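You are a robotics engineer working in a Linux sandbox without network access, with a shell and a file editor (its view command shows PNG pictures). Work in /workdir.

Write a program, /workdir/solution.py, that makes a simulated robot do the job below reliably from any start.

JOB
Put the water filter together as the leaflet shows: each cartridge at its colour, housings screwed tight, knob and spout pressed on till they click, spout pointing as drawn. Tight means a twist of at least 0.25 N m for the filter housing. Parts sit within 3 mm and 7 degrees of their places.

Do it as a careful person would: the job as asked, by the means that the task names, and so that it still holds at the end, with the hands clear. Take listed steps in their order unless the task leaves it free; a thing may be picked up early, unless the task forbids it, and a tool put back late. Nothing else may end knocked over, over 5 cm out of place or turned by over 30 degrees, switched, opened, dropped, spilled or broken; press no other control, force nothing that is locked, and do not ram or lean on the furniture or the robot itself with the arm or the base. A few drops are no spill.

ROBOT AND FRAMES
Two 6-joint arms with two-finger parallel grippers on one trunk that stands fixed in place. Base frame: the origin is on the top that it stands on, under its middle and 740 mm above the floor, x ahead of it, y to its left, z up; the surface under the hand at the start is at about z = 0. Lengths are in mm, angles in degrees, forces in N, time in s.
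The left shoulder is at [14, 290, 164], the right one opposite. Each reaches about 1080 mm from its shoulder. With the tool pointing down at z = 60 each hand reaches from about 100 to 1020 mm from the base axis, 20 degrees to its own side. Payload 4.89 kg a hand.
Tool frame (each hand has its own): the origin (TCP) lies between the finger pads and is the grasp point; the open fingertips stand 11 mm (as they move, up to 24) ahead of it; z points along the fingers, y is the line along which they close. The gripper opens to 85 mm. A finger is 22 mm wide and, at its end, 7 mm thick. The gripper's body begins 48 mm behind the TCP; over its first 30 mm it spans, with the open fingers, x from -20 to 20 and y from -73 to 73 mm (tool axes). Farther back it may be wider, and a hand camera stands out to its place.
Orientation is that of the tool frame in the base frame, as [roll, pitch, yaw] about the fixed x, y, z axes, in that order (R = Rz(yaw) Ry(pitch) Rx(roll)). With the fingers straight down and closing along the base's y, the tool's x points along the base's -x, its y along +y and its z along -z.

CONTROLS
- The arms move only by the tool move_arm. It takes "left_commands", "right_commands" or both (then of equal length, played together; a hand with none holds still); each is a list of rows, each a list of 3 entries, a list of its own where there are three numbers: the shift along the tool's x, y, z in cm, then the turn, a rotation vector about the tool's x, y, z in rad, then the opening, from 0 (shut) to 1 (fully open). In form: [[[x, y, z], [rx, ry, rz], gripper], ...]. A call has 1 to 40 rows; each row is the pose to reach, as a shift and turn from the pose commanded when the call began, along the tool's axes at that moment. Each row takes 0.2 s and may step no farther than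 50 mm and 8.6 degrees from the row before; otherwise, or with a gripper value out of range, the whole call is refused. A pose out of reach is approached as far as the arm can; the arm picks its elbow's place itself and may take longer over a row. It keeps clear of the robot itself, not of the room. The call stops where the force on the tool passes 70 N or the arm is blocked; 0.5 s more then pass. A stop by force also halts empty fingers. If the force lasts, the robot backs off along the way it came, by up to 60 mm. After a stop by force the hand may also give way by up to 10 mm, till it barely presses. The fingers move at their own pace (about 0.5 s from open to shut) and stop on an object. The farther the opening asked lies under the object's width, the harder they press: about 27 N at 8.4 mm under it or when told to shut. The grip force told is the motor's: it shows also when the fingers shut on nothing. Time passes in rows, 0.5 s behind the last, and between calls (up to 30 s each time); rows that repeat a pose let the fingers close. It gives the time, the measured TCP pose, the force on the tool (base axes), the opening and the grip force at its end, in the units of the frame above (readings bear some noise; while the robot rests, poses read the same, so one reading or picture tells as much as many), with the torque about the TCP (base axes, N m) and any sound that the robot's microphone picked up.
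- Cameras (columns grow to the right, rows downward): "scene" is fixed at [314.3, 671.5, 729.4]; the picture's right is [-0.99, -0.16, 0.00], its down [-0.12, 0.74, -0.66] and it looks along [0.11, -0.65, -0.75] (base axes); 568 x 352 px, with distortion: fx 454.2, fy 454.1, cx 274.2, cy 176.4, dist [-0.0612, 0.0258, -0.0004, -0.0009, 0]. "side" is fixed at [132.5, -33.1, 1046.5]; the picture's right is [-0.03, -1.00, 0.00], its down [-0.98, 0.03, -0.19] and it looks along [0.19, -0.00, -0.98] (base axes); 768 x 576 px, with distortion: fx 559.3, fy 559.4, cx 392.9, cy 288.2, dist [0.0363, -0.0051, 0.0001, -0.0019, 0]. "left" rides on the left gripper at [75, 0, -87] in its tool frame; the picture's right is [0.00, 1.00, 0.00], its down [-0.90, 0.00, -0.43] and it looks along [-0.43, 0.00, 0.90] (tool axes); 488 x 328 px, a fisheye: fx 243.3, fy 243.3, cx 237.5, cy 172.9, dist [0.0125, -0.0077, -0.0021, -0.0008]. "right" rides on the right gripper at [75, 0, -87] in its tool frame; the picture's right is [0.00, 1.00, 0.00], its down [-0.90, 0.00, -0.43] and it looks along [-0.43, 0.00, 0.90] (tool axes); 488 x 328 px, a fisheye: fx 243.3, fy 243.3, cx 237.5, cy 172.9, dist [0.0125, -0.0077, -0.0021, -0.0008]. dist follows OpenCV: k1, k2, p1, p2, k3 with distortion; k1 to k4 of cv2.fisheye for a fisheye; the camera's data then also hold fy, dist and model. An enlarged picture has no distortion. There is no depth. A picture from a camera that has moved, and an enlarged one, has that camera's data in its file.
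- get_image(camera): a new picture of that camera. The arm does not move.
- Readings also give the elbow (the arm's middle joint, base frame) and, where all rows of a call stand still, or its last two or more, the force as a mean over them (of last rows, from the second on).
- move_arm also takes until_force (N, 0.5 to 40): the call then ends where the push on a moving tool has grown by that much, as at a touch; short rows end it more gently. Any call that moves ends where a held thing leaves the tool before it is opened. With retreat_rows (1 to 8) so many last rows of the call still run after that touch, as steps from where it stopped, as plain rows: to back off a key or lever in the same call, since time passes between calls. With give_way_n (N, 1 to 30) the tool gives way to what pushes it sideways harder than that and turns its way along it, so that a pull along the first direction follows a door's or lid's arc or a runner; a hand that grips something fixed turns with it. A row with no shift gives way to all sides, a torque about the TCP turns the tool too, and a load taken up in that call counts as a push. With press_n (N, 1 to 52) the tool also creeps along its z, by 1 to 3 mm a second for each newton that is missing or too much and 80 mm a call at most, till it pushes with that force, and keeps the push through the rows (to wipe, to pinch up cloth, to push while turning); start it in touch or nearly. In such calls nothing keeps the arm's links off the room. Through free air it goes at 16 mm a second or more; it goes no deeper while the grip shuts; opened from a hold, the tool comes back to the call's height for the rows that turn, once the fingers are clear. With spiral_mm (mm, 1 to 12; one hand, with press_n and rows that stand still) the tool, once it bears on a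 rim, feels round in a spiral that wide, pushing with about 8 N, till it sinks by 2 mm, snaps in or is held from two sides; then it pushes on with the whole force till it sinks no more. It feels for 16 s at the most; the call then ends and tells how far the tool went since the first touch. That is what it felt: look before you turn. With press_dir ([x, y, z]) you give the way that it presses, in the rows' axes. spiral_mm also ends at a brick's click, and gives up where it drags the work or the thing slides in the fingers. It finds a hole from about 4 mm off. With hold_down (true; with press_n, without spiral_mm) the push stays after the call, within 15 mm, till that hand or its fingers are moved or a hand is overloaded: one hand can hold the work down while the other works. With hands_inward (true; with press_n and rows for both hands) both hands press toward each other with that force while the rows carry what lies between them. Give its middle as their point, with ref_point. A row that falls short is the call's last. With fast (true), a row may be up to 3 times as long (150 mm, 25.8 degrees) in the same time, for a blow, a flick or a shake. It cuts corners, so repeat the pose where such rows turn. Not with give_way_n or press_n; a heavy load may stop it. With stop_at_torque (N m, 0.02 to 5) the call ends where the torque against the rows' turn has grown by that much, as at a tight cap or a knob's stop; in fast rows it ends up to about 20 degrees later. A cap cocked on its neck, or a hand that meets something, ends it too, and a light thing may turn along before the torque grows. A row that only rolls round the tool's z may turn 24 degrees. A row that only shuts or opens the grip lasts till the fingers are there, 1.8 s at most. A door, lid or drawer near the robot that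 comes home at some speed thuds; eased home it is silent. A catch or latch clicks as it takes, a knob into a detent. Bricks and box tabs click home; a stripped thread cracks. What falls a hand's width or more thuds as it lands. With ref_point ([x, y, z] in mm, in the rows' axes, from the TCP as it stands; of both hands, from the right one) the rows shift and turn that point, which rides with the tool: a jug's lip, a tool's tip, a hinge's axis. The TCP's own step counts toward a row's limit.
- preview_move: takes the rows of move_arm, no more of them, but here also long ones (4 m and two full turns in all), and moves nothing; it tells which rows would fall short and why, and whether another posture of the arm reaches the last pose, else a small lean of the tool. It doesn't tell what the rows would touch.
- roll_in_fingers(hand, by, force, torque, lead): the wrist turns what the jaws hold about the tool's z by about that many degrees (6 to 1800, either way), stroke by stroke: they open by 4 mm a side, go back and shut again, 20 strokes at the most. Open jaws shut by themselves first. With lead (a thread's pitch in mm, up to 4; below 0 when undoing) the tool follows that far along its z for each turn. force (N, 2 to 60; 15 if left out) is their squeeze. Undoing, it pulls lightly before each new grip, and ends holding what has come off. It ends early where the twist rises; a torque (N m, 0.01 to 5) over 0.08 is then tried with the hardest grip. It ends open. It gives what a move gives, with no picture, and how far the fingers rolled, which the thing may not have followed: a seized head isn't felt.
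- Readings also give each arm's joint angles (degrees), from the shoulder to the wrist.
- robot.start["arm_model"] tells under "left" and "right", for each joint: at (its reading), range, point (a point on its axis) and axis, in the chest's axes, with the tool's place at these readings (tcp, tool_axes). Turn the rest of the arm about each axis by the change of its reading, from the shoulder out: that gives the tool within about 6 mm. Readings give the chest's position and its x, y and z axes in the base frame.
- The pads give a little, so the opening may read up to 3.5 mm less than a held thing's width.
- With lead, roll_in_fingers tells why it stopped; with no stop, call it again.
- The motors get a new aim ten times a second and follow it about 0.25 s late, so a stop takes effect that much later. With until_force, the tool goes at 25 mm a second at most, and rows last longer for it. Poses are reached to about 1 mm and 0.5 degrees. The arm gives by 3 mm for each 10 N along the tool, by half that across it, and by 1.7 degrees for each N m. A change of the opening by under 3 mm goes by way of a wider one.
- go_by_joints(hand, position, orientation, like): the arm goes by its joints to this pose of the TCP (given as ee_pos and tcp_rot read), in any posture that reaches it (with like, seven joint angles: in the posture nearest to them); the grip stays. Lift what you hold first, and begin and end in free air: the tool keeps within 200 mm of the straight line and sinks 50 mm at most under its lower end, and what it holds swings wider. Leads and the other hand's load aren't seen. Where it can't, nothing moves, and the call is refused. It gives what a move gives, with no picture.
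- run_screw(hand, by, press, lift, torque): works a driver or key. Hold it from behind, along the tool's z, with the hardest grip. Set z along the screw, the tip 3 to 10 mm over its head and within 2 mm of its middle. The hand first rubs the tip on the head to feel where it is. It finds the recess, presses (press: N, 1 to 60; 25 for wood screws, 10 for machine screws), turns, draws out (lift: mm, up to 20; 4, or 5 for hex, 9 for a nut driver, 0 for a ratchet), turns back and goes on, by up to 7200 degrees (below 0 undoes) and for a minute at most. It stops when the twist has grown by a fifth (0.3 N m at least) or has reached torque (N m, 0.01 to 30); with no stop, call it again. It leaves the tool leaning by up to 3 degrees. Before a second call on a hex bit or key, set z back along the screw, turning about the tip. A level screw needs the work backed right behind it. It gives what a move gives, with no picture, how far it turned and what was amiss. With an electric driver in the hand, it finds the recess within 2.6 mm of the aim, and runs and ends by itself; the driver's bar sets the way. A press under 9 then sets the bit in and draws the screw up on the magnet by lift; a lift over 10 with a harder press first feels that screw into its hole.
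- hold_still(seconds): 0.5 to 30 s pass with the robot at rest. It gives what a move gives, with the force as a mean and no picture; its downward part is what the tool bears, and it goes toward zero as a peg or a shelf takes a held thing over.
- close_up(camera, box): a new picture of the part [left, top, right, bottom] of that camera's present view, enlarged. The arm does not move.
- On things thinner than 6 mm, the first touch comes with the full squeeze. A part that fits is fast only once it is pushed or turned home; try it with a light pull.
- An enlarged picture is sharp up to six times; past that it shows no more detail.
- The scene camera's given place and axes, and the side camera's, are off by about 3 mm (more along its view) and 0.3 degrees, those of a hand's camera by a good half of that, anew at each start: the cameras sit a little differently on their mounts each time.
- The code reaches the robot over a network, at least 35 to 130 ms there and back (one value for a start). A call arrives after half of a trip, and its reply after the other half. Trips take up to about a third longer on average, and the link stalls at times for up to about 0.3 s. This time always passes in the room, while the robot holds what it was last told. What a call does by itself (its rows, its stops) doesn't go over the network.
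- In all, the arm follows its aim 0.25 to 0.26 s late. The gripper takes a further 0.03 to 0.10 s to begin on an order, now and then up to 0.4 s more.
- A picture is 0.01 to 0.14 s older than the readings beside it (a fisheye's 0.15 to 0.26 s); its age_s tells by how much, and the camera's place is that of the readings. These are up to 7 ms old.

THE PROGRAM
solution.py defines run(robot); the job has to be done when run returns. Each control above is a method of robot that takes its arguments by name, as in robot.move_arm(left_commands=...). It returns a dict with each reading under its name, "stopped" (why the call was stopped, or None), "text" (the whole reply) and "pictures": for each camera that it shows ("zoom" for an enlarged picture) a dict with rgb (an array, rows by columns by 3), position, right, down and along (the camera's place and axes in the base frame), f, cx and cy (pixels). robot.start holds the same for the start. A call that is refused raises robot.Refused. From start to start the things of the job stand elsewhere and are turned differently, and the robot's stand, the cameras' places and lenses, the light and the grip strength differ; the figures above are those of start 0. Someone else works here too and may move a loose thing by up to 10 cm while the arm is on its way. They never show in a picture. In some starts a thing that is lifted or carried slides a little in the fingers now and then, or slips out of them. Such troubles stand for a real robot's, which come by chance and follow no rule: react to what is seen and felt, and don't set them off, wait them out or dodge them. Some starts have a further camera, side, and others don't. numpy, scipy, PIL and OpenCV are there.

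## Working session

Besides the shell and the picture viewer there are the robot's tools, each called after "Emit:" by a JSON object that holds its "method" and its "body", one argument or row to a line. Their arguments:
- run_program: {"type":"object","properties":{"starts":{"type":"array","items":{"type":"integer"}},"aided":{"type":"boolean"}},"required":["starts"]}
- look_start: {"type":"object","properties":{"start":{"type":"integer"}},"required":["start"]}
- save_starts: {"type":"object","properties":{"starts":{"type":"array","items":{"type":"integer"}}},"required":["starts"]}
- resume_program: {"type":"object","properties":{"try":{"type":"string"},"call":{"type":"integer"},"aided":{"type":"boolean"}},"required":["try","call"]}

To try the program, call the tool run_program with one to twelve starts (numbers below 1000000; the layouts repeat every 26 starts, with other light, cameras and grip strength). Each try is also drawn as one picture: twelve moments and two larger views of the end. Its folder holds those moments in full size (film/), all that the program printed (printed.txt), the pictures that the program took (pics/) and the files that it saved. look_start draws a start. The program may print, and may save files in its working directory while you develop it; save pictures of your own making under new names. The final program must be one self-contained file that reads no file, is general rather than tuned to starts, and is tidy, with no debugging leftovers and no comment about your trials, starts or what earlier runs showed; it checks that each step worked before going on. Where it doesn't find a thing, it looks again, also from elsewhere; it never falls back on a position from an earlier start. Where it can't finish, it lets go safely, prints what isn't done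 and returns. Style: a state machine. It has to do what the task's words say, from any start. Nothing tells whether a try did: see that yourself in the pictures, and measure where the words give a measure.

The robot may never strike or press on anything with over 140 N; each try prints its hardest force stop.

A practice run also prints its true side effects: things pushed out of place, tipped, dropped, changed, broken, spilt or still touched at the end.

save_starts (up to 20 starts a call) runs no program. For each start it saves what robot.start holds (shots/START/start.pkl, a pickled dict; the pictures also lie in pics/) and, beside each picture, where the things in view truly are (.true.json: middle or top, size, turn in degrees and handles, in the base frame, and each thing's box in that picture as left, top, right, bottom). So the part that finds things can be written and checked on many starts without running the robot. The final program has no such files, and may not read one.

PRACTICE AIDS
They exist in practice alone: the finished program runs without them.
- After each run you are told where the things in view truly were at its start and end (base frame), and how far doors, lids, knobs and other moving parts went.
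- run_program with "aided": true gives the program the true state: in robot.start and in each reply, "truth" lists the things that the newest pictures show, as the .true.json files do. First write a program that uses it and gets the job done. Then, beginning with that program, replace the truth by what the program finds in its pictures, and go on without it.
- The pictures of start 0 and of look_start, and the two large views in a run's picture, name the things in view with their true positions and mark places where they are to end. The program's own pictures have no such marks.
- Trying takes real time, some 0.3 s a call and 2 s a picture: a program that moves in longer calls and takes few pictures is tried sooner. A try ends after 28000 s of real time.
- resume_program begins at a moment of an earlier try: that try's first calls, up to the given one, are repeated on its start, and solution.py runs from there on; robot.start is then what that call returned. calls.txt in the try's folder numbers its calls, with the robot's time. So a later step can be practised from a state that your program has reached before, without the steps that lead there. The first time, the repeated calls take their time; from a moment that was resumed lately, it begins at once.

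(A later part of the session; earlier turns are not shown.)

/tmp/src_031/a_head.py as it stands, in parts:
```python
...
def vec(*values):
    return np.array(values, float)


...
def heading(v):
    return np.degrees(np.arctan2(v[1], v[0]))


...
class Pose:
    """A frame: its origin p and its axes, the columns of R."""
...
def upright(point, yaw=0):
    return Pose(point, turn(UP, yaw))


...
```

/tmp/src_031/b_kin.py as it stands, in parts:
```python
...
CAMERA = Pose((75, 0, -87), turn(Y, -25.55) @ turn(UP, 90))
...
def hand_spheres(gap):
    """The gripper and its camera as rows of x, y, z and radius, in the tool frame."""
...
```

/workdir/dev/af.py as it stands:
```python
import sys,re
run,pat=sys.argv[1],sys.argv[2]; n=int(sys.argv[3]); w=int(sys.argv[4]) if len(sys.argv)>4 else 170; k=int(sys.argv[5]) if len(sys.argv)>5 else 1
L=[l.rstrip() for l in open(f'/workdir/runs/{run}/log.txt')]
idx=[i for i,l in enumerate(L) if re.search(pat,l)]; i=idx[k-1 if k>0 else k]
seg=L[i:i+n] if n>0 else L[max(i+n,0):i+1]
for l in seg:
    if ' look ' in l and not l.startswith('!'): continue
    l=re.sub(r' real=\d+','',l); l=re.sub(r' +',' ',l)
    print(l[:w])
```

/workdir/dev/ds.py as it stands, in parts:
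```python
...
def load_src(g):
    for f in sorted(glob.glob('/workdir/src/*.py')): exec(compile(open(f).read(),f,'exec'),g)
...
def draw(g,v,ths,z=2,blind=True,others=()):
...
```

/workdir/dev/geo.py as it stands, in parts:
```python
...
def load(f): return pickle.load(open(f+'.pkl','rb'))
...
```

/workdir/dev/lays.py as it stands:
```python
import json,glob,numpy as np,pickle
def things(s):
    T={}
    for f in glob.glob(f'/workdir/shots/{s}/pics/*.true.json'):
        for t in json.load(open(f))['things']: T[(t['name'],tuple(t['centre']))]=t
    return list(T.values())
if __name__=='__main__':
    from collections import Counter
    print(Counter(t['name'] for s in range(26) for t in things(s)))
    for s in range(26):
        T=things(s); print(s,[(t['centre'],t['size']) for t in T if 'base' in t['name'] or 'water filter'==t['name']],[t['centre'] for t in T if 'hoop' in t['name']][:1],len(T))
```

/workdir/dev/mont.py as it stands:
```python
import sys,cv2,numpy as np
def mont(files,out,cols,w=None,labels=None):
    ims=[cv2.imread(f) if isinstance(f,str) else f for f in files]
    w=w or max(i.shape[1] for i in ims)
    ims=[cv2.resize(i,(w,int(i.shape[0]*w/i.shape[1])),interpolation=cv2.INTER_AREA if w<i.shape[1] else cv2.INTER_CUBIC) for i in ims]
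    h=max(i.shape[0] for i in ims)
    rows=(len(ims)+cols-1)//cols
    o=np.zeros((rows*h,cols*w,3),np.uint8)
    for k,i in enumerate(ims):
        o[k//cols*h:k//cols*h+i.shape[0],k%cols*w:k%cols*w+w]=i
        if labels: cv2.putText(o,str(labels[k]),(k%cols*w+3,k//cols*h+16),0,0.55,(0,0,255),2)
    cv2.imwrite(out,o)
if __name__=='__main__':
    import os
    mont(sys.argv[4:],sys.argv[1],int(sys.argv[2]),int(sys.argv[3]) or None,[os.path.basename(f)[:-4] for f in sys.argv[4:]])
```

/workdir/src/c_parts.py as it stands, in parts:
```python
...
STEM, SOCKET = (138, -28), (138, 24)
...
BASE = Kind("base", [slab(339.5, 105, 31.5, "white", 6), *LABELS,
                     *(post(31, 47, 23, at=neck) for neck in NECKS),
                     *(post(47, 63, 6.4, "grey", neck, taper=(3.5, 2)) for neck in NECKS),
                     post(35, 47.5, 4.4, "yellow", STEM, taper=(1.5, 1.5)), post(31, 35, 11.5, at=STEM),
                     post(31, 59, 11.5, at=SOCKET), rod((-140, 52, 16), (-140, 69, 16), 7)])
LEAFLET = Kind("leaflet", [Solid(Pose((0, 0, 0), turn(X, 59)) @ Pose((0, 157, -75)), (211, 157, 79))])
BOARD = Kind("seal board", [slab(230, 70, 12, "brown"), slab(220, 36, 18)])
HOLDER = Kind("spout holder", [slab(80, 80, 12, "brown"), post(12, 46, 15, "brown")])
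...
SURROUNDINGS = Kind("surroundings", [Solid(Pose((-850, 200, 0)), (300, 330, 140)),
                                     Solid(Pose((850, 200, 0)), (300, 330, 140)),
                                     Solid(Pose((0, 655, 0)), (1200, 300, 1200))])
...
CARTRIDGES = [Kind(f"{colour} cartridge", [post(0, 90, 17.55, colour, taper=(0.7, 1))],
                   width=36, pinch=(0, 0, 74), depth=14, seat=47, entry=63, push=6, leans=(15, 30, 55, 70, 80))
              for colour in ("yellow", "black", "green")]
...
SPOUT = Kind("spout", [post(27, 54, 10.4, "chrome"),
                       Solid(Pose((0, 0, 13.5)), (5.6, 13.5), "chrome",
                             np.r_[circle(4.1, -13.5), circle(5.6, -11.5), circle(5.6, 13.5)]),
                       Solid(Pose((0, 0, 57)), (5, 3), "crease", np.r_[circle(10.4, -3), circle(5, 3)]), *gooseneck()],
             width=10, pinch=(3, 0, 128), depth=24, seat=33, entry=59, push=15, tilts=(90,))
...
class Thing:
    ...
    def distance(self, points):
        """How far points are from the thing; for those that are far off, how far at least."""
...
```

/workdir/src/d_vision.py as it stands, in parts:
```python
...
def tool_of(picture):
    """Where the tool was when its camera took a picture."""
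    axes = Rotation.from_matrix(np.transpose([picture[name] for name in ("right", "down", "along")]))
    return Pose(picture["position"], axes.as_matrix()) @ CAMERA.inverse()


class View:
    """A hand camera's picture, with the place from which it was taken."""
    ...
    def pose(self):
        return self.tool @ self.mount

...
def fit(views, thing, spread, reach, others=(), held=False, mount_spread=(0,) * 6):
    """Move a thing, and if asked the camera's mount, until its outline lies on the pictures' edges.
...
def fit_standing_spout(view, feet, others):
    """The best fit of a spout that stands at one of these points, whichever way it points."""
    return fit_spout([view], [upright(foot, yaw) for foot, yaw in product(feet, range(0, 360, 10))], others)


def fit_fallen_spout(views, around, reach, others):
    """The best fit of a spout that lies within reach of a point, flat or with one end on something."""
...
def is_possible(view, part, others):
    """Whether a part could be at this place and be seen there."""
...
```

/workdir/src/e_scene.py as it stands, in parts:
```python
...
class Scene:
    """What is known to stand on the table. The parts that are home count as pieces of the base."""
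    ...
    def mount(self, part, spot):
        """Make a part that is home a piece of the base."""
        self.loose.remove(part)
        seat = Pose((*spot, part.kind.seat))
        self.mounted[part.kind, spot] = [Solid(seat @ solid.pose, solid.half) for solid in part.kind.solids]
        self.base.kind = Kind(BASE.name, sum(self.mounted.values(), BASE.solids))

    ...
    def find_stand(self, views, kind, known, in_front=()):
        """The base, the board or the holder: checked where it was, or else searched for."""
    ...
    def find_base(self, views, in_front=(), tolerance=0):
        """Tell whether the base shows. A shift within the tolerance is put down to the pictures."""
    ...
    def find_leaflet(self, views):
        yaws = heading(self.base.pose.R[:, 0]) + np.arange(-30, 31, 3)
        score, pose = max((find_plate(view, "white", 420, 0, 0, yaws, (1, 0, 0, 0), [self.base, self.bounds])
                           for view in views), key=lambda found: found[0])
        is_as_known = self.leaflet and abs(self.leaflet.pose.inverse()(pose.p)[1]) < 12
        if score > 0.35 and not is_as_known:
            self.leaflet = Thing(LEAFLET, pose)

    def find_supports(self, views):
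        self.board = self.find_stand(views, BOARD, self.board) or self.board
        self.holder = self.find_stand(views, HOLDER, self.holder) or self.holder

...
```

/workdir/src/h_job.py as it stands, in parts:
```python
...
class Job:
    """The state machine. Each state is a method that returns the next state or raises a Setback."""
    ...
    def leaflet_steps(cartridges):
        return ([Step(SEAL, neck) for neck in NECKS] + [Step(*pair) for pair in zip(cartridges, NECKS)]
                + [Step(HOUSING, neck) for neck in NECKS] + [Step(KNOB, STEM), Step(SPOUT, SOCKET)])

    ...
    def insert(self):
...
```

```bash
cd /workdir && for r in runs/03[0-4]_* runs/02[5-9]_*; do [ -f $r/log.txt ] && awk -v r=$r '/^AIM \[10/{a=1;next} /^[A-Z]/{a=0} a&&/fit v[0-9]+ spout sup/{printf "%s ", $5}' $r/log.txt; done; echo; echo HELD; for r in runs/03[0-4]_* runs/02[5-9]_*; do [ -f $r/log.txt ] && awk '/fit v[0-9]+ spout HELD/{printf "%s ", $6}' $r/log.txt; done; echo; python3 dev/af.py 034_start100 'CHOOSE \[10' 45 220
```

```text
0.59 0.71 0.61 0.59 0.63 0.60 0.42 0.68 0.61 0.65 0.50 0.69 0.51 0.40 0.63 0.53 0.58 0.66 0.57 0.58 0.23 0.31 0.12 0.10 0.54 0.54 0.54 0.24 0.61 0.55 0.58 0.58 0.61 0.59 0.55 0.57 0.58 0.45 0.51 0.53 0.61 0.62 0.67 0.46 0.50 0.80 0.55 0.78 0.55 0.57 0.67 0.52 0.49 0.57 0.73 0.59 0.45 0.65 0.19 0.16 0.66 0.37 0.60 0.53 0.53 0.29 0.60 0.07 0.09 0.60 0.28 0.32 0.15 0.13 0.30 0.54 0.44 0.59 0.49 0.65 0.50 0.53 0.68 0.60 0.57 0.62 0.52 0.39 0.48 0.62 0.54 0.53 0.17 0.20 0.62 0.51 0.62 0.52 0.41 0.45 0.41 0.59 0.55 0.56 0.52 0.56 0.59 0.25 0.57 0.63 0.52 0.61 0.56 0.53 0.53 0.54 0.45 0.34 0.65 0.59 0.52 0.53 0.58 0.58 0.63 0.58 0.56 0.21 0.69 0.59 0.16 0.54 0.60 0.61 0.63 0.59 0.56 0.67 0.54 0.18 0.17 0.65 0.60 0.57 0.24 0.58 0.66 0.63 0.65 0.61 0.54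 0.62 0.56 0.67 0.57 0.57 0.55 0.45 0.63 0.54 0.59 0.58 0.67 0.52 0.57 0.57 0.58 0.54 0.58 0.58 0.51 0.57 0.60 0.57 0.40 
HELD
0.84 0.84 0.80 0.80 0.59 0.69 0.80 0.81 0.40 0.48 0.39 0.41 0.42 0.37 0.50 0.39 0.41 0.67 0.54 0.56 0.50 0.51 0.60 0.60 0.71 0.66 0.69 0.84 0.63 0.74 0.73 0.62 0.78 0.76 0.85 0.80 0.77 0.76 0.77 0.88 0.89 0.75 0.81 0.85 0.84 0.80 0.78 0.72 0.71 0.77 0.74 0.74 0.73 0.72 0.87 0.82 0.82 0.75 0.71 0.79 0.37 0.35 0.56 0.54 0.40 0.56 0.56 0.29 0.58 0.35 0.28 0.39 0.52 0.39 0.41 0.49 0.40 0.52 0.54 0.54 0.63 0.62 0.63 0.52 0.25 0.26 0.33 0.34 0.23 0.35 0.27 0.28 0.35 0.29 0.22 0.66 0.61 0.60 0.61 0.56 0.59 0.55 0.57 0.56 0.48 0.49 0.60 0.60 0.49 0.46 0.51 0.47 0.63 0.68 0.64 0.68 0.66 0.64 0.66 0.58 0.73 0.71 0.70 0.70 0.70 0.68 0.65 0.69 0.82 0.71 0.69 0.76 0.78 0.74 0.73 0.75 0.85 0.46 0.39 0.42 0.40 0.73 0.67 0.73 0.73 0.71 0.77 0.73 0.77 0.73 0.62 0.71 0.71 0.69 0.74 0.65 0.76 0.83 0.84 0.71 0.58 0.61 0.67 0.67 0.67 0.80 0.64 0.72 0.77 0.66 0.64 0.79 0.68 0.66 0.66 0.69 0.81 0.69 0.65 0.90 0.90 0.63 0.61 0.54 0.67 0.60 0.53 0.55 0.55 0.67 0.62 0.66 0.71 0.67 0.65 0.75 0.71 0.68 0.62 0.80 0.65 0.68 0.69 0.86 0.39 0.62 0.79 0.86 0.85 0.82 0.82 0.77 0.79 0.85 0.83 0.75 0.85 0.88 0.82 0.76 0.74 0.84 0.82 0.85 
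CHOOSE [10 spout sb0] t=560 #237
 #239 r15 [443.4, -195.5, 208.5] [179.4, -0.8, 120.8] F [1.1, -0.8, 0.1] Mz 0.03 gap 27.7
 grasp right SEAT slant 1 cost 28 [ 442.8 -196.1 147.6]
AIM [10 spout sb0] t=564 #239
 fit v48 spout holder sup 0.69 ev 52 at [ 439.5 -191.6 0. ] moved [-1.8 -0.5 0. ] turned 1.1 (1)
 fit v49 spout sup 0.61 ev 0 at [ 439.3 -191.3 19.7] moved [-0.3 0.3 -0.3] turned 59.9 yaw -60 (1)
GRASP [10 spout sb0] t=564 #242
 #243 r1 [441.9, -193.6, 196.1] [-179.9, -0.4, 120.3] F [0.3, -0.3, -0.4] Mz 0.03 gap 27.7
 #244 r10 {'until_force': 4} [439.7, -196.0, 147.6] [-179.9, -0.4, 120.3] F [-0.2, -0.3, -0.2] Mz 0.02 gap 27.7
 #245 r1 [439.6, -196.0, 147.6] [-179.9, -0.4, 120.3] F [-0.8, -0.9, -0.1] Mz -0.01 gap 10.3
 #246 r4 [439.8, -196.7, 195.2] [-179.9, -0.4, 120.3] F [-0.3, -0.1, -0.7] Mz 0.01 gap 10.3
CARRY [10 spout sb0] t=571 #246
 #248 r7 [427.8, -12.6, 199.3] [-179.6, 0.1, 89.6] F [-0.1, -0.5, 0.1] Mz -0.01 gap 10.3
ALIGN [10 spout sb0] t=573 #248
 fit v51 spout HELD sup 0.78 ev 136 at [427. -9.5 71. ] moved [-0.6 -0.2 1.1] turned 0.3 (1)
 fit v50 base sup 0.95 ev 66 at [403.7 130.7 0. ] moved [-0.3 1. 0. ] turned 0.2 (1)
 #251 r1 [426.9, -10.5, 201.9] [179.9, 0.0, 89.7] F [-0.6, -0.6, -1.2] Mz -0.03 gap 10.3
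 fit v53 spout HELD sup 0.76 ev 125 at [427.4 -7.5 72.6] moved [-0.1 0. 0.2] turned 0.0 (1)
 fit v52 base sup 0.93 ev 66 at [403.5 130.6 0. ] moved [-0.2 -0.1 0. ] turned 0.1 (1)
INSERT [10 spout sb0] t=574 #253
 #254 r1 [427.6, -10.3, 197.4] [179.9, 0.0, 89.7] F [0.2, -0.2, -0.5] Mz 0.02 gap 10.3
 #255 r21 {'until_force': 3} [427.0, -9.8, 160.4] [-180.0, 0.5, 90.2] F [2.1, 2.5, -2.1] Mz -0.02 gap 10.3 heard: snap | stopped in row 21 (right hand): touch
CLICK [10 spout sb0] t=580 #255
RELEASE [10 spout sb0] t=580 #255
 #256 r1 [426.8, -9.6, 161.2] [-179.8, 0.1, 90.2] F [-0.4, 0.5, -0.4] Mz -0.01 gap 27.6
 #258 r6 [426.7, -9.2, 220.9] [-179.8, 0.1, 90.2] F [-0.5, 0.7, -0.7] Mz -0.01 gap 27.6
CHECK [10 spout sb0] t=583 #258
 fit v54 base sup 0.91 ev 69 at [403.3 130.6 0. ] moved [-0.2 0. 0. ] turned 0.1 (1)
 fit v55 spout sup 0.63 ev 0 at [427.5 -6.8 32.3] moved [ 0.5 0.6 -0.7] turned 86.8 yaw -87 (1)
CHOOSE [10 spout sb0] t=583 #260
ACCEPT [10 spout sb0] t=583 #260
FINISH t=583 #260
 #262 r19 [108.2, -176.6, 622.1] [-179.8, 0.0, -135.1] F [0.2, 0.1, -0.2] Mz 0.01 gap 27.6
```

```bash
cd /workdir && cat > /tmp/r118.py <<'E'
import sys; sys.path.insert(0,'/workdir/dev')
from ds import *
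load_src(globals()); G=globals()
from PIL import Image
def pv(run,n,gap=27.7,cast=None):
    f=glob.glob(f'/workdir/runs/{run}/pics/{n:03d}_*.png')[0]
    p=json.load(open(f[:-4]+'.json')); p['rgb']=np.array(Image.open(f).convert('RGB'))
    T=tool_of(p); h=hand_spheres(gap)
    return View(p,T,CAMERA,np.c_[T(h[:,:3]),h[:,3]],cast)
R='035_start118'
if __name__=='__main__':
    S=Scene(); ims=[]
    w=pv(R,309,85); S.holder=Thing(HOLDER,upright((498,-330,0),-110))
    S.holder=S.find_stand([w],HOLDER,S.holder); print(S.holder.pose.p, heading(S.holder.pose.R[:,0]))
    for a,b,g in ((309,310,85),(314,315,27.7),(335,336,85),(340,341,27.7)):
        v=pv(R,a,g,w.cast); z=pv(R,b,g,w.cast)
        f=fit([v],S.holder,vec(1,1,0,0,0,100/80)*3,6); print('holder',f.pose.p,heading(f.pose.R[:,0]),f.support)
        S.holder=S.find_stand([v],HOLDER,S.holder) or S.holder
        print(S.holder.pose.p)
        f=fit_standing_spout(z,[S.spout_foot],S.things); 
        g2=fit([z],Thing(SPOUT,f.pose),(1.5,1.5,1,.4,.4,3),2.5,S.things)
        print(b,f.support,f.pose.p,heading(f.pose.R[:,0]),g2.support)
        ims+=[draw(G,v,[S.holder]),draw(G,z,[Thing(SPOUT,f.pose),S.holder])]
    mont(ims[2:4]+ims[6:],'/tmp/m.png',2,700,['','','',''])
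E
python3 /tmp/r118.py
```

```text
[ 497.95 -330.99    0.  ] -109.91816596196038
holder [ 497.93 -331.03    0.  ] -109.8729728469797 0.5451015712379558
[ 497.93 -331.03    0.  ]
310 0.0 [ 498.31 -330.64   20.1 ] -83.99673459853742 0
holder [ 495.77 -333.92    0.  ] -109.43528466536395 0.5559025913396161
[ 495.77 -333.92    0.  ]
315 0.0 [ 496.9  -334.42   18.86] -85.33032260710834 0
holder [ 497.63 -333.29    0.  ] -109.40967914888071 0.5734215212184175
[ 497.63 -333.29    0.  ]
336 0.0 [ 497.9  -332.86   18.48] -83.74448919937888 0
holder [ 495.15 -327.35    0.  ] -109.61089776226535 0.5128022952020804
[ 495.15 -327.35    0.  ]
341 0.0 [ 495.02 -327.56   19.43] -85.24382526378574 0
```

View /tmp/m.png

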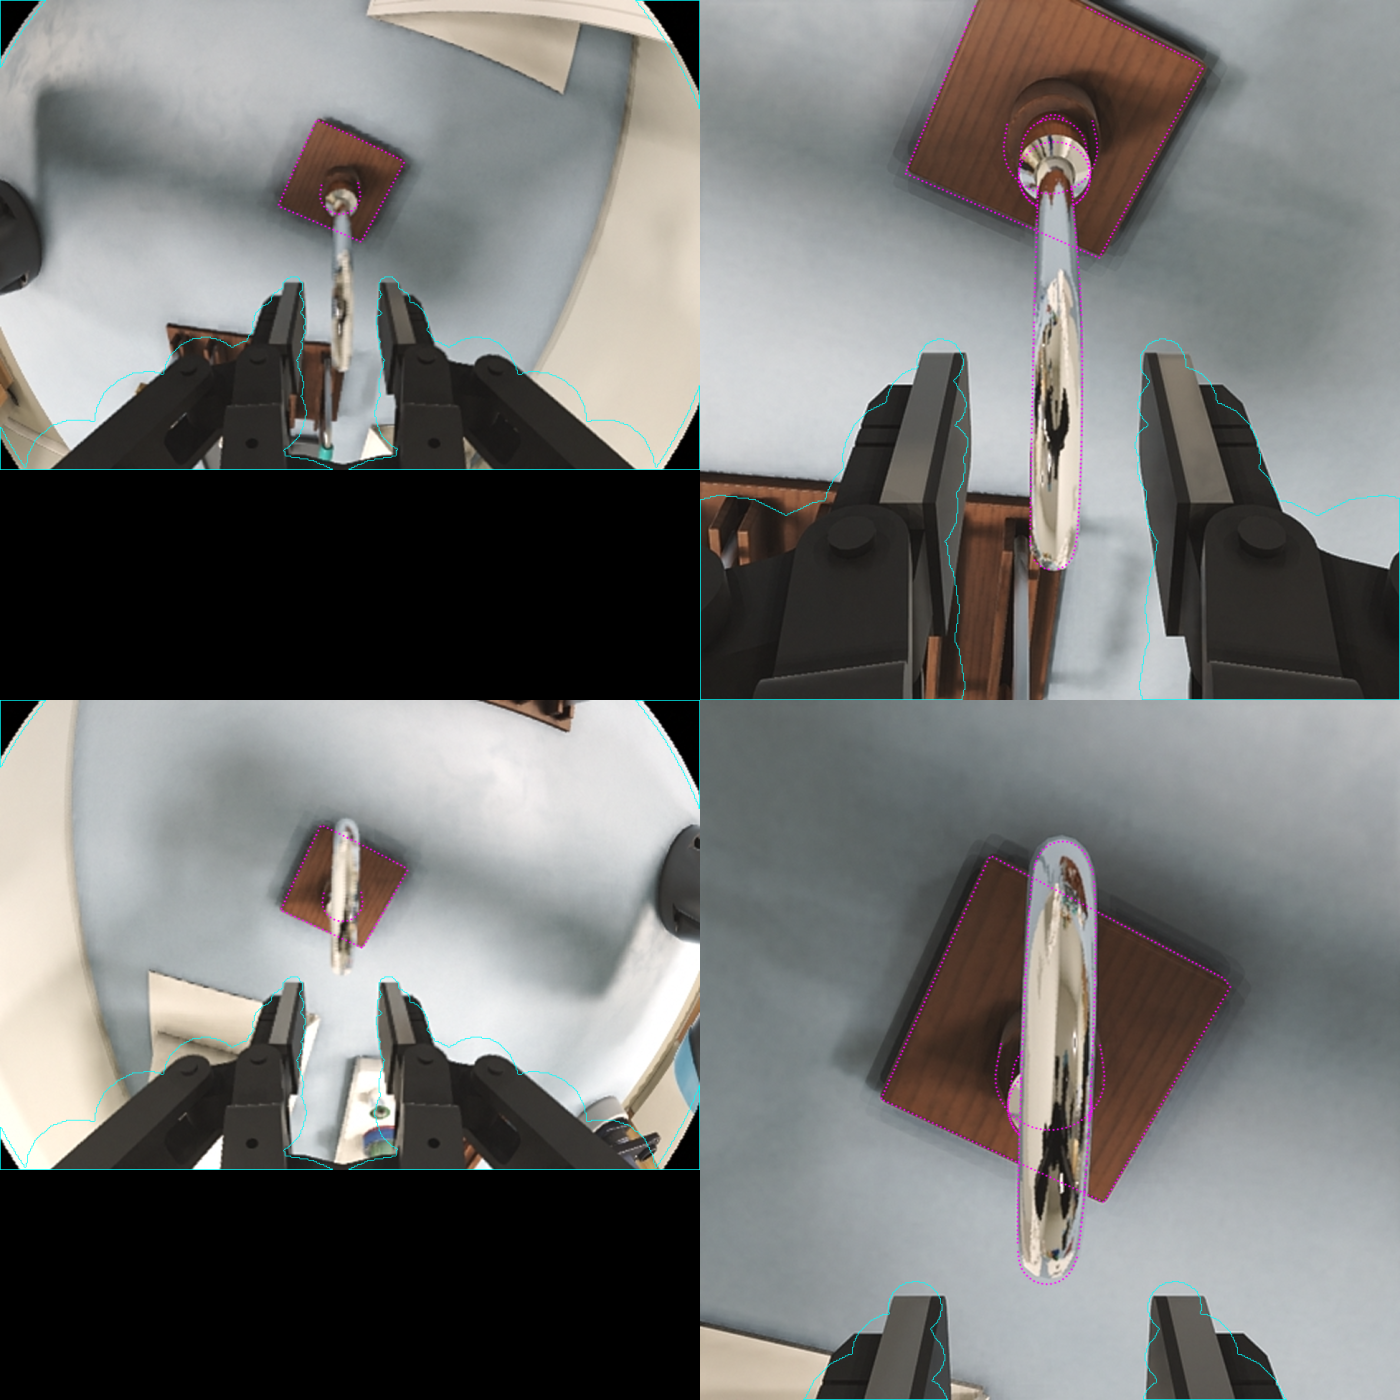

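```bash
cd /workdir && sed -i 's/S=Scene(); ims=\[\]/S=Scene(); S.bounds=None; ims=[]/' /tmp/r118.py && python3 /tmp/r118.py; sed -n 75,150p src/e_scene.py; sed -n 75,96p src/c_parts.py; ls dev; cat dev/x_cfg.py; sed -n 1,60p dev/x_drop.py
```

```text
[ 497.95 -330.99    0.  ] -109.91816596196038
holder [ 497.93 -331.03    0.  ] -109.8729728469797 0.5451015712379558
[ 497.93 -331.03    0.  ]
310 0.5661906716866705 [ 496.82 -329.65   20.35] -84.41049067599758 0.5935470931488581
holder [ 495.77 -333.92    0.  ] -109.43528466536395 0.5559025913396161
[ 495.77 -333.92    0.  ]
315 0.5643249744505089 [ 496.95 -332.17   18.96] -84.91430245909781 0.619299652181916
holder [ 497.63 -333.29    0.  ] -109.40967914888071 0.5734215212184175
[ 497.63 -333.29    0.  ]
336 0.5219252607789084 [ 497.55 -332.06   18.06] -84.47312816449511 0.568583922385458
holder [ 495.15 -327.35    0.  ] -109.61089776226535 0.5128022952020804
[ 495.15 -327.35    0.  ]
341 0.6404596274897285 [ 494.78 -328.01   18.98] -85.38337697510865 0.579214547822902
                poses = [pose, pose @ upright((0, 0, 0), 180)]
                if known:
                    poses = [max(poses, key=lambda pose: pose.R[:, 0] @ known.pose.R[:, 0])]
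                is_credible = not known or len(views) > 1 or norm(pose.p - known.pose.p) < FARTHEST_MOVE
                fits += [refined(view, pose, 8) for pose in poses if score > 0.3 and is_credible]
            if best(fits).support > found.support + 0.1:
                found = best(fits)
        return Thing(kind, found.pose) if found.support > 0.35 else None

    def find_base(self, views, in_front=(), tolerance=0):
        """Tell whether the base shows. A shift within the tolerance is put down to the pictures."""
        base = self.find_stand(views, self.base.kind if self.base else BASE, self.base, in_front)
        if base and not self.base:
            self.base, self.bounds = base, Thing(SURROUNDINGS, base.pose)
        if base and norm(base.pose(BASE.box.hull) - self.base.pose(BASE.box.hull)).max() > tolerance:
            self.base = base
        return base is not None

    def find_leaflet(self, views):
        yaws = heading(self.base.pose.R[:, 0]) + np.arange(-30, 31, 3)
        score, pose = max((find_plate(view, "white", 420, 0, 0, yaws, (1, 0, 0, 0), [self.base, self.bounds])
                           for view in views), key=lambda found: found[0])
        is_as_known = self.leaflet and abs(self.leaflet.pose.inverse()(pose.p)[1]) < 12
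        if score > 0.35 and not is_as_known:
            self.leaflet = Thing(LEAFLET, pose)

    def find_supports(self, views):
        self.board = self.find_stand(views, BOARD, self.board) or self.board
        self.holder = self.find_stand(views, HOLDER, self.holder) or self.holder

    def score(self, views, part, others):
        """How well a part matches the pictures in which it should be plain to see; None if there are none."""
        scores = []
        for view in views:
            free, pixels = uncovered(view, part.kind, others), view.project(part.skin)
            if np.mean(view.shows(pixels) * sample(free, pixels[None])[0]) > 0.6:
                scores.append(match(view, part, free, 7)[0])
        return np.mean(scores) - 0.1 * (part.is_lying and part.kind is not SEAL) if scores else None

    def distrust(self, part):
        """By how much a match counts less where there have been mirages."""
        return 0.2 * sum(mirage.kind is part.kind and norm(mirage.middle - part.middle) < 20 for mirage in self.mirages)

    def search(self, views, kind, count, instead=None):
        """The likeliest parts of a kind that are not known yet, at most so many."""
        others = self.others(instead)
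        guesses = [(view, part) for view in views
                   for part in find_parts(view, kind, others, kind.tilts if self.upset else (0,))]
        scored = [((self.score(views, part, others) or kind.least_score) - self.distrust(part), view, part)
                  for view, part in guesses]
        found = []
        for score, view, part in sorted(scored, key=lambda item: -item[0]):
            if len(found) < count and score >= kind.least_score and is_possible(view, part, found):
                found.append(Thing(kind, part.pose, is_doubtful=self.upset))
        return found

    def follow(self, views):
        """Keep up with the loose parts that have been moved."""
        for part in self.loose:
            others = self.others(part)
            score = None if part.kind is SPOUT else self.score(views, part, others)
            if score is not None and score < part.kind.least_score:
                for found in self.search(views, part.kind, 1, instead=part):
                    is_near = self.upset or norm(found.pose.p - part.pose.p) < FARTHEST_MOVE
                    if is_near and (self.score(views, found, others) or 0) > 1.4 * score:
                        part.pose, part.is_doubtful = found.pose, found.is_doubtful

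    def complete(self, views, kinds):
        """Look for the parts that are wanted and not known; the black ones last, as they are easily mistaken."""
        for kind in sorted(dict.fromkeys(kinds), key=lambda kind: kind.colour == "black"):
            lacking = kinds.count(kind) - len(self.parts(kind))
            if lacking > 0:
                self.loose += self.search(views, kind, lacking)
        return all(len(self.parts(kind)) >= kinds.count(kind) for kind in kinds)

    def likely_poses(self, part, view, tilts):

# On the base, x runs from the inlet to the tap and y to the rear.
NECKS = [(-120, 0), (-35, 0), (50, 0)]
STEM, SOCKET = (138, -28), (138, 24)
LABELS = [Solid(Pose((x, -52, 16.5)), (35, 0.5, 8.5)) for x, _ in NECKS]
BASE = Kind("base", [slab(339.5, 105, 31.5, "white", 6), *LABELS,
                     *(post(31, 47, 23, at=neck) for neck in NECKS),
                     *(post(47, 63, 6.4, "grey", neck, taper=(3.5, 2)) for neck in NECKS),
                     post(35, 47.5, 4.4, "yellow", STEM, taper=(1.5, 1.5)), post(31, 35, 11.5, at=STEM),
                     post(31, 59, 11.5, at=SOCKET), rod((-140, 52, 16), (-140, 69, 16), 7)])
LEAFLET = Kind("leaflet", [Solid(Pose((0, 0, 0), turn(X, 59)) @ Pose((0, 157, -75)), (211, 157, 79))])
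BOARD = Kind("seal board", [slab(230, 70, 12, "brown"), slab(220, 36, 18)])
HOLDER = Kind("spout holder", [slab(80, 80, 12, "brown"), post(12, 46, 15, "brown")])
SPOUT_IN_HOLDER = 20

# The arms keep out of where the cameras have not searched: at first the whole rear of the table,
# then all that lies far to the sides of the base or behind its leaflet.
UNSEEN = Kind("rear of the table", [Solid(Pose((600, 0, 0)), (300, 800, 275))])
SURROUNDINGS = Kind("surroundings", [Solid(Pose((-850, 200, 0)), (300, 330, 140)),
                                     Solid(Pose((850, 200, 0)), (300, 330, 140)),
                                     Solid(Pose((0, 655, 0)), (1200, 300, 1200))])

af.py
ba.py
bk.py
bk2.py
build.sh
cal1.py
debug.py
ds.py
e1.py
e2.py
ed.py
eg.py
ev.py
exp_survey.py
fk.py
geo.py
h1.py
h2.py
holes_021.pkl
kin0.py
lay.py
lay2.py
lays.py
leaf.py
lg.py
lib0.py
lib1.py
mont.py
names.py
plan2.py
plan_test.py
shape.py
sol_017_debug.py
sp.py
sp2.py
sp3.py
sp4.py
sp5.py
sp6.py
sp7.py
sp8.py
sp9.py
t.py
t1.py
t10.py
t11.py
t12.py
t13.py
t14.py
t15.py
t16.py
t17.py
t2.py
t3.py
t4.py
t5.py
t6.py
t7.py
t8.py
t9.py
vw.py
x_cfg.py
x_drop.py
x_sp.py
x_spout.py
_SALT, _PLANS, _DROPS, MOST_SETBACKS, _LAST, _AT_START = 5, ['S'], 1, 6, 4, 0.0


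def _setup(J):
    import zlib
    rng = np.random.default_rng(zlib.crc32(J.rig.robot.start['pictures']['scene']['rgb'].tobytes()) + _SALT)
    plan = _PLANS[rng.integers(len(_PLANS))]
    def steps(c):
        S = {'s': [Step(SEAL, n) for n in NECKS], 'c': [Step(*p) for p in zip(c, NECKS)], 'h': [Step(HOUSING, n) for n in NECKS],
             'k': [Step(KNOB, STEM)], 'p': [Step(SPOUT, SOCKET)]}
        return [s for k in plan for s in S[k.lower()]]
    Job.leaflet_steps = staticmethod(steps); J.steps = steps(CARTRIDGES)
    complete = J.scene.complete; ALL = [SEAL] * 3 + CARTRIDGES + [HOUSING] * 3 + [KNOB, SPOUT]
    J.scene.complete = lambda views, kinds: complete(views, kinds if J.arm.is_calibrated or J.arm.other.is_calibrated else ALL)
    letter = lambda k: 'S' if k is SEAL else 'H' if k is HOUSING else 'K' if k is KNOB else 'P' if k is SPOUT else 'C'
    done = []; follow = Arm.follow; print('plan', plan); _S['plan'] = plan
    def follow2(arm, poses):
        if not arm.load or done.count(id(J.step)) >= (_DROPS if J.step.kind is SPOUT else 1) or letter(J.step.kind) not in plan or J.holds_tube: return follow(arm, poses)
        done.append(id(J.step)); _KEEP.append(J.step)
        k = 0 if rng.random() < _AT_START else int(rng.integers(max(1, len(poses) - _LAST), len(poses) + 1))
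        if k: follow(arm, poses[:k])
        a = rng.uniform(0, 6.3); tip = rng.uniform(4, 16) if J.step.kind is not KNOB else rng.uniform(10, 32)
        arm.glide(Pose(arm.aim.p, turn(vec(np.cos(a), np.sin(a), 0), tip) @ arm.aim.R))
        _log('DROP', J.step.kind.name, 'at', arm.held[0].pose.p, 'row', k, 'of', len(poses)); print('DROP', J.step.kind.name, arm.held[0].pose.p.round())
        arm.opening = arm.load.kind.width + 8
        arm.rig.call('move_arm', **arm.rows([arm.aim] * 3, arm.opening))
        arm.load = None; J.scene.upset = True; arm.track()
        raise Setback('dropped on purpose')
    Arm.follow = follow2
_KEEP = []
```

```bash
cd /workdir && cat > /tmp/r118b.py <<'E'
exec(open('/tmp/r118.py').read().split("if __name__")[0])
S=Scene(); w=pv(R,12,85)
S.base=Thing(BASE,upright((404.5,30,0),-90)); S.bounds=Thing(SURROUNDINGS,S.base.pose)
views=[pv(R,n,85,w.cast) for n in (59,60,65,66,69,70)]
S.find_base(views[-1:])
f=fit(views,S.base,(3,3,0,0,0,1),8,[],mount_spread=(2,2,2,.2,.2,.2)); print(f.support,f.pose.p,f.mount_error.p)
M=CAMERA@f.mount_error; S.base.pose=f.pose
def cv(n,g):
    v=pv(R,n,g,w.cast); v.mount=M; return v
sv=[cv(n,85) for n in (12,25,39,53)]
S.find_leaflet(sv); S.find_supports(sv); print('holder',S.holder.pose.p,'leaflet',S.leaflet.pose.p)
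import pickle; pickle.dump((M.p,M.R,S.base.pose.p,S.base.pose.R,S.leaflet.pose.p,S.leaflet.pose.R,S.board.pose.p,S.board.pose.R,w.cast),open('/tmp/s118.pkl','wb'))
H=S.holder; ims=[]
for a,b,g in ((309,310,85),(314,315,27.7),(335,336,85),(340,341,27.7)):
    v=cv(a,g); z=cv(b,g)
    if g<80:
        f=fit([v],S.holder,vec(1,1,0,0,0,100/80)*3,6,S.loose); print('holder',f.pose.p,heading(f.pose.R[:,0]),f.support)
        S.holder=S.find_stand([v],HOLDER,S.holder) or S.holder
        print(S.holder.pose.p, heading(S.holder.pose.R[:,0]))
    S.loose=[]
    f=fit_standing_spout(z,[S.spout_foot],S.things)
    print(b,f.support,f.pose.p,heading(f.pose.R[:,0])); S.loose=[Thing(SPOUT,f.pose)]
E
python3 /tmp/r118b.py
```

```text
0.7262294540807174 [403.12  30.07   0.  ] [-0.58 -0.27 -0.19]
holder [ 497.59 -330.78    0.  ] leaflet [536.87  23.78   0.  ]
310 0.43016608573185583 [ 499.06 -331.85   19.77] -84.58791924448388
holder [ 495.28 -332.41    0.  ] -109.43592186005523 0.632135954998609
[ 495.28 -332.41    0.  ] -109.43592186005523
315 0.5545972255400637 [ 496.28 -330.21   20.14] -84.9587184539069
336 0.49172931727429636 [ 496.65 -331.15   17.3 ] -82.88062448340476
holder [ 495.73 -328.8     0.  ] -109.62176875668115 0.7166248021895976
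[ 495.73 -328.8     0.  ] -109.62176875668115
341 0.6660539353080179 [ 496.01 -329.65   18.21] -84.93269548552382
```

```bash
cd /workdir && cat > /tmp/r118c.py <<'E'
exec(open('/tmp/r118.py').read().split("if __name__")[0])
import time
d=pickle.load(open('/tmp/s118.pkl','rb')); M=Pose(d[0],d[1]); cast=d[8]
S=Scene(); S.base=Thing(BASE,Pose(d[2],d[3])); S.bounds=Thing(SURROUNDINGS,S.base.pose); S.leaflet=Thing(LEAFLET,Pose(d[4],d[5])); S.board=Thing(BOARD,Pose(d[6],d[7]))
S.holder=Thing(HOLDER,upright((496,-330.5,0),-109.5))
def cv(n,g):
    v=pv(R,n,g,cast); v.mount=M; return v
if __name__=='__main__':
  for n,g in ((315,27.7),(310,85)):
    z=cv(n,g)
    for dy in (-4,-2,0,2):
        row=[]
        for dx in (-3,-1.5,0,1.5,3):
            t=time.time(); f=fit_standing_spout(z,[S.spout_foot+(dx,dy,0)],S.things); row.append('%.2f/%4.0f'%(f.support,heading(f.pose.R[:,0])))
        print(n,dy,*row, '%.1fs'%(time.time()-t))
E
python3 /tmp/r118c.py
```

```text
315 -4 0.52/ -86 0.54/ -85 0.40/ -85 0.45/ -85 0.45/ -85 0.3s
315 -2 0.54/ -85 0.55/ -85 0.55/ -85 0.54/ -85 0.53/ -85 0.3s
315 0 0.56/ -85 0.57/ -85 0.55/ -85 0.57/ -85 0.56/ -85 0.4s
315 2 0.53/ -85 0.53/ -85 0.54/ -85 0.52/ -84 0.53/ -85 0.4s
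310 -4 0.47/ -85 0.49/ -84 0.47/ -84 0.40/ -85 0.39/ -85 0.5s
310 -2 0.50/ -84 0.54/ -83 0.53/ -84 0.45/ -84 0.45/ -85 0.3s
310 0 0.51/ -84 0.54/ -84 0.53/ -84 0.54/ -84 0.38/ -85 0.4s
310 2 0.56/ -85 0.52/ -84 0.54/ -84 0.54/ -84 0.54/ -84 0.3s
```

```bash
cd /workdir && cat > /tmp/st.py <<'E'
import glob,pickle,re,os,sys
import numpy as np
tot=0
for r in sorted(glob.glob('runs/02[2-9]_*')+glob.glob('runs/03[0-4]_*')):
    if not os.path.exists(r+'/log.txt'): continue
    L=open(r+'/log.txt').read().split('\n'); heard=False
    for i,l in enumerate(L):
        if l.startswith('ACCEPT'): heard=False
        if 'heard: snap' in l or 'heard: click' in l: heard=True
        if 'heard: pop' in l: heard=False
        if l.startswith('CLICK'):
            j=i+1; h=heard
            while L[j].startswith(' '):
                h = h or 'heard: snap' in L[j] or 'heard: click' in L[j]; j+=1
            tot+=1
            if not h:
                k=next((x for x in L[j:j+14] if x.startswith(('!!!','ACCEPT','AIM'))),'')
                print('noclick',r,l[:40],'->',k[:80])
print(tot)
E
python3 /tmp/st.py; cat > /tmp/st2.py <<'E'
import glob,pickle,os
for r in sorted(glob.glob('runs/02[5-9]_*')+glob.glob('runs/03[0-4]_*')):
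    if not os.path.exists(r+'/views.pkl') or 'spout HELD' not in open(r+'/log.txt').read(): continue
    V=pickle.load(open(r+'/views.pkl','rb'))
    s=sorted({round(float(e['load'][2][0,0]),1) for e in V if e['load'] and e['load'][0]=='spout'})
    if any(x>0.5 for x in s): print('reversed',r,s, open(r+'/printed.txt').read()[-90:].replace('\n','|'))
print('done')
E
timeout 200 python3 /tmp/st2.py; sed -n '/def withdraw/,/^    def [a-z]*(self/p;/def press/,/^    def [a-z]*(self/p;/def relax/,/^    def [a-z]*(self/p' src/f_arm.py; grep -n "def is_possible" -A14 src/d_vision.py
```

```text
noclick runs/025_start7 CLICK [9 knob sb0] t=577 real=1019 #229 -> !!! click NameError name 'arm' is not defined
123
done
    def press(self, force, **options):
        """Push straight down."""
        self.play(8 * [self.aim], press_n=force, press_dir=(-self.aim.R[2]).tolist(), **options)

    def relax(self):
    def relax(self):
        """Give way until the tool no longer pushes on anything."""
        if norm(self.reading("ft_force")) > 4:
            self.glide(self.pose)

    def line(self, a, b):
    def withdraw(self, backward=False):
        """Draw the hand up from its work or, if asked or where the arm is too cramped for that, back."""
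        up, back = self.aim.raised(HOVER), self.aim @ Pose((0, 0, -HOVER))
        for goal in (self.aim @ BACK_OFF, back, up) if backward else (up, back):
            if not self.refusal([goal]):
                self.glide(goal, speed=70, rest=1)
                break

    def follow(self, poses):
443:def is_possible(view, part, others):
444-    """Whether a part could be at this place and be seen there."""
445-    middle = part.middle
446-    if np.any(middle[:2] < TABLE_AREA[0]) or np.any(middle[:2] > TABLE_AREA[1]):
447-        return False
448-    if any(solid.distance(part.skin).min() < -6 for solid in MAST + ARM_FEET):
449-        return False
450-    return not any(thing.distance(part.skin).min() < -6 or norm(thing.middle - middle) < thing.kind.width / 2
451-                   or thing.kind is LEAFLET and thing.hides(view.pose.p, middle[None], 0)[0] for thing in others)
452-
453-
454-def resting_height(kind, point, others):
455-    """The height at which a part rests at a point: on a neck, the base, the board or the table."""
456-    for thing in others:
457-        local = thing.pose.inverse()(point) * (1, 1, 0)
```

```bash
cd /workdir && cat > /tmp/r118d.py <<'E'
exec(open('/tmp/r118c.py').read().split("if __name__")[0])
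for st in Job.leaflet_steps(CARTRIDGES)[:10]:
    p=Thing(st.kind,Pose()); S.loose.append(p); S.mount(p,st.spot)
ims=[];lab=[]
seat=S.base.pose((*SOCKET,33))
for n,place in ((388,seat),(393,S.spout_foot),(397,vec(560,-200,0)),(401,vec(560,-60,0)),(406,vec(400,-60,0))):
    z=cv(n,85)
    f=fit_fallen_spout([z],place,170,S.things); t=Thing(SPOUT,f.pose)
    g=fit_fallen_spout([z],vec(519,-152,10),50,S.things); u=Thing(SPOUT,g.pose)
    print(n,'%.2f'%f.support,t.middle,is_possible(z,t,S.things),'| near %.2f'%g.support,u.middle,is_possible(z,u,S.things), S.leaflet.distance(u.skin).min())
    ims.append(draw(G,z,[t,u,S.leaflet])); lab.append(str(n))
mont(ims,'/tmp/m.png',3,600,lab)
E
python3 /tmp/r118d.py
```

```text
Traceback (most recent call last):
  File "/tmp/r118d.py", line 1, in <module>
    exec(open('/tmp/r118c.py').read().split("if __name__")[0])
    ~~~~^^^^^^^^^^^^^^^^^^^^^^^^^^^^^^^^^^^^^^^^^^^^^^^^^^^^^^
  File "<string>", line 1
    exec(open('/tmp/r118.py').read().split("
                                           ^
SyntaxError: unterminated string literal (detected at line 1)
```

View /tmp/m.png

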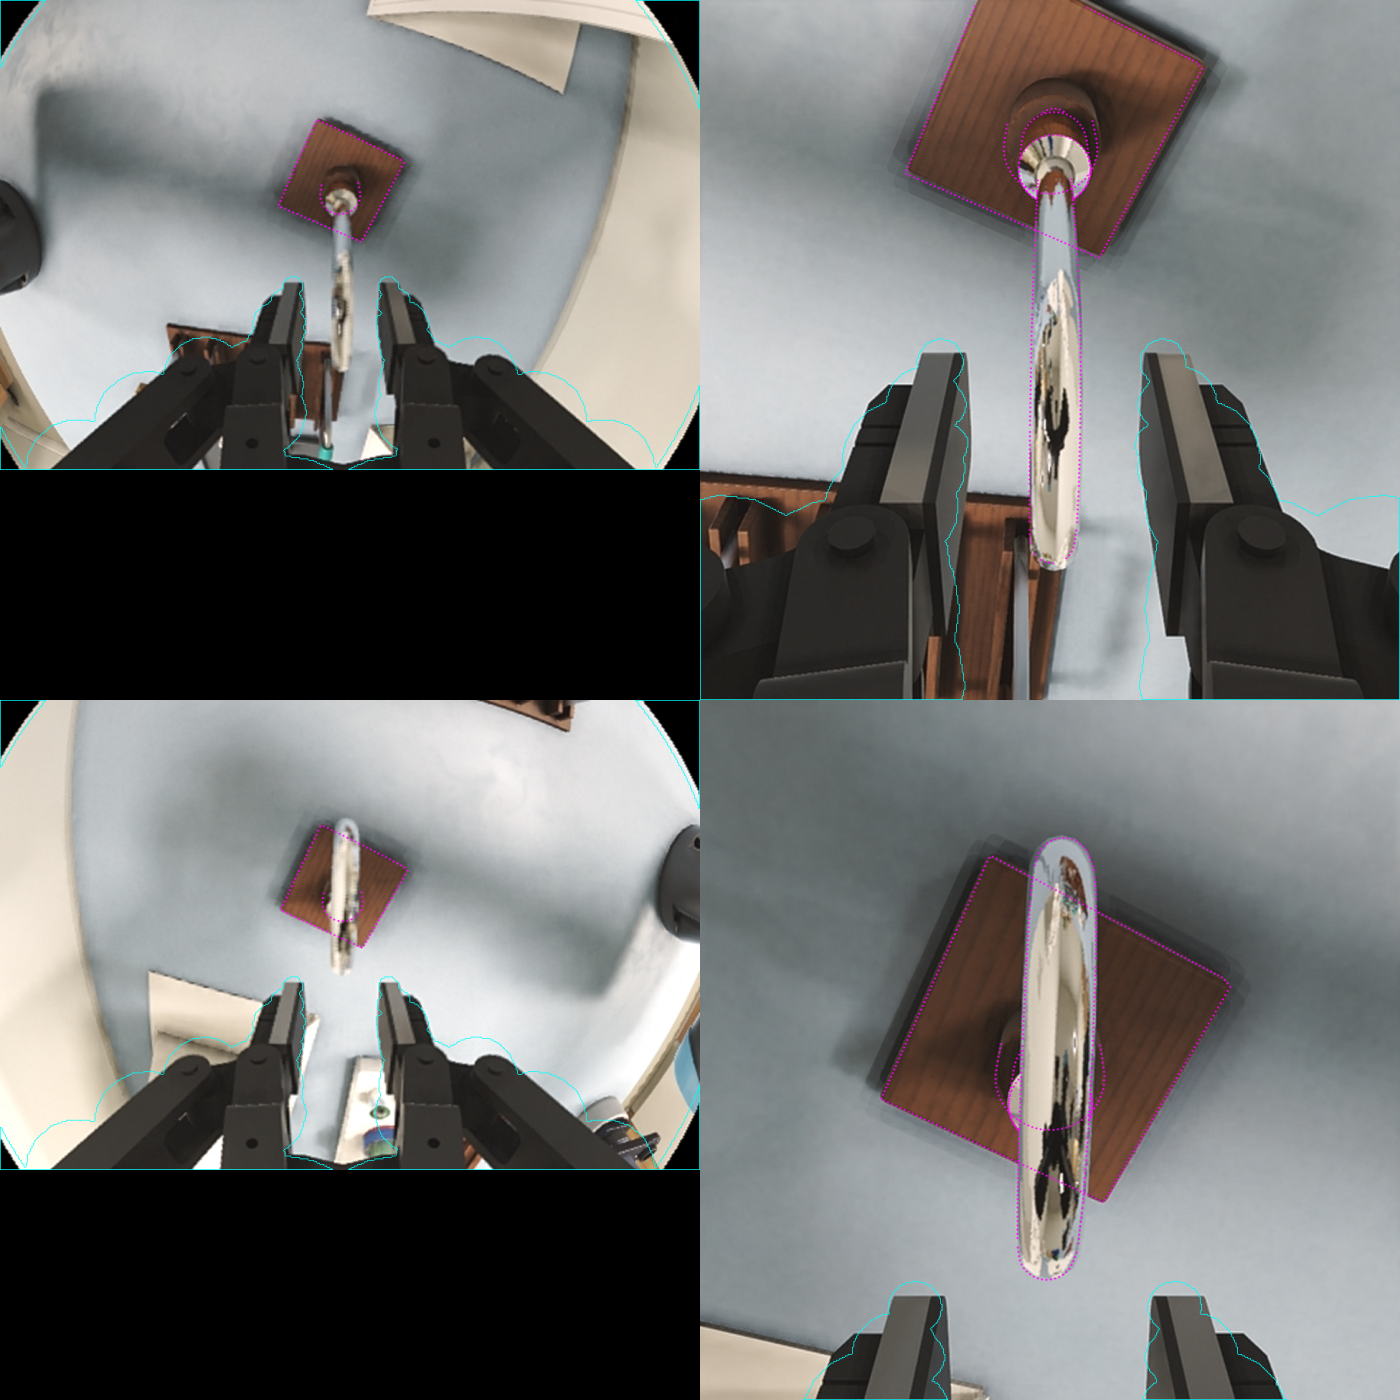

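```bash
cd /workdir && cat > /tmp/lib118.py <<'E'
import sys,time; sys.path.insert(0,'/workdir/dev')
from ds import *
load_src(globals()); G=globals()
from PIL import Image
R='035_start118'
d=pickle.load(open('/tmp/s118.pkl','rb')); M=Pose(d[0],d[1]); cast=d[8]
def cv(n,gap=85):
    f=glob.glob(f'/workdir/runs/{R}/pics/{n:03d}_*.png')[0]
    p=json.load(open(f[:-4]+'.json')); p['rgb']=np.array(Image.open(f).convert('RGB'))
    T=tool_of(p); h=hand_spheres(gap)
    return View(p,T,M,np.c_[T(h[:,:3]),h[:,3]],cast)
S=Scene(); S.base=Thing(BASE,Pose(d[2],d[3])); S.bounds=Thing(SURROUNDINGS,S.base.pose); S.leaflet=Thing(LEAFLET,Pose(d[4],d[5])); S.board=Thing(BOARD,Pose(d[6],d[7]))
S.holder=Thing(HOLDER,upright((496,-330.5,0),-109.5))
for st in Job.leaflet_steps(CARTRIDGES)[:10]:
    p=Thing(st.kind,Pose()); S.loose.append(p); S.mount(p,st.spot)
seat=S.base.pose((*SOCKET,33))
E
cat > /tmp/r118d.py <<'E'
exec(open('/tmp/lib118.py').read())
ims=[];lab=[]
for n,place in ((388,seat),(393,S.spout_foot),(397,vec(560,-200,0)),(401,vec(560,-60,0)),(406,vec(400,-60,0))):
    z=cv(n,85)
    f=fit_fallen_spout([z],place,170,S.things); t=Thing(SPOUT,f.pose)
    g=fit_fallen_spout([z],vec(519,-152,10),50,S.things); u=Thing(SPOUT,g.pose)
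    print(n,'%.2f'%f.support,t.middle,is_possible(z,t,S.things),'| near %.2f'%g.support,u.middle,is_possible(z,u,S.things), S.leaflet.distance(u.skin).min())
    ims.append(draw(G,z,[t,u,S.leaflet])); lab.append(str(n))
mont(ims,'/tmp/m.png',3,600,lab)
E
python3 /tmp/r118d.py
```

```text
388 0.49 [ 487.94 -151.92   12.74] False | near 0.52 [ 488.13 -154.04   13.6 ] False -18.808406706682035
393 0.48 [ 486.61 -156.12   17.89] False | near 0.58 [ 487.79 -155.92   15.21] False -17.191470426500643
397 0.54 [ 490.14 -153.07   10.52] False | near 0.53 [ 490.22 -153.14   10.81] False -18.337463944385973
401 0.48 [ 489.52 -152.46   13.53] False | near 0.47 [ 489.22 -152.43   12.24] False -14.246337110719537
406 0.55 [261.53   9.12  43.04] True | near 0.47 [ 488.46 -152.76   11.84] False -15.739246301730816
```

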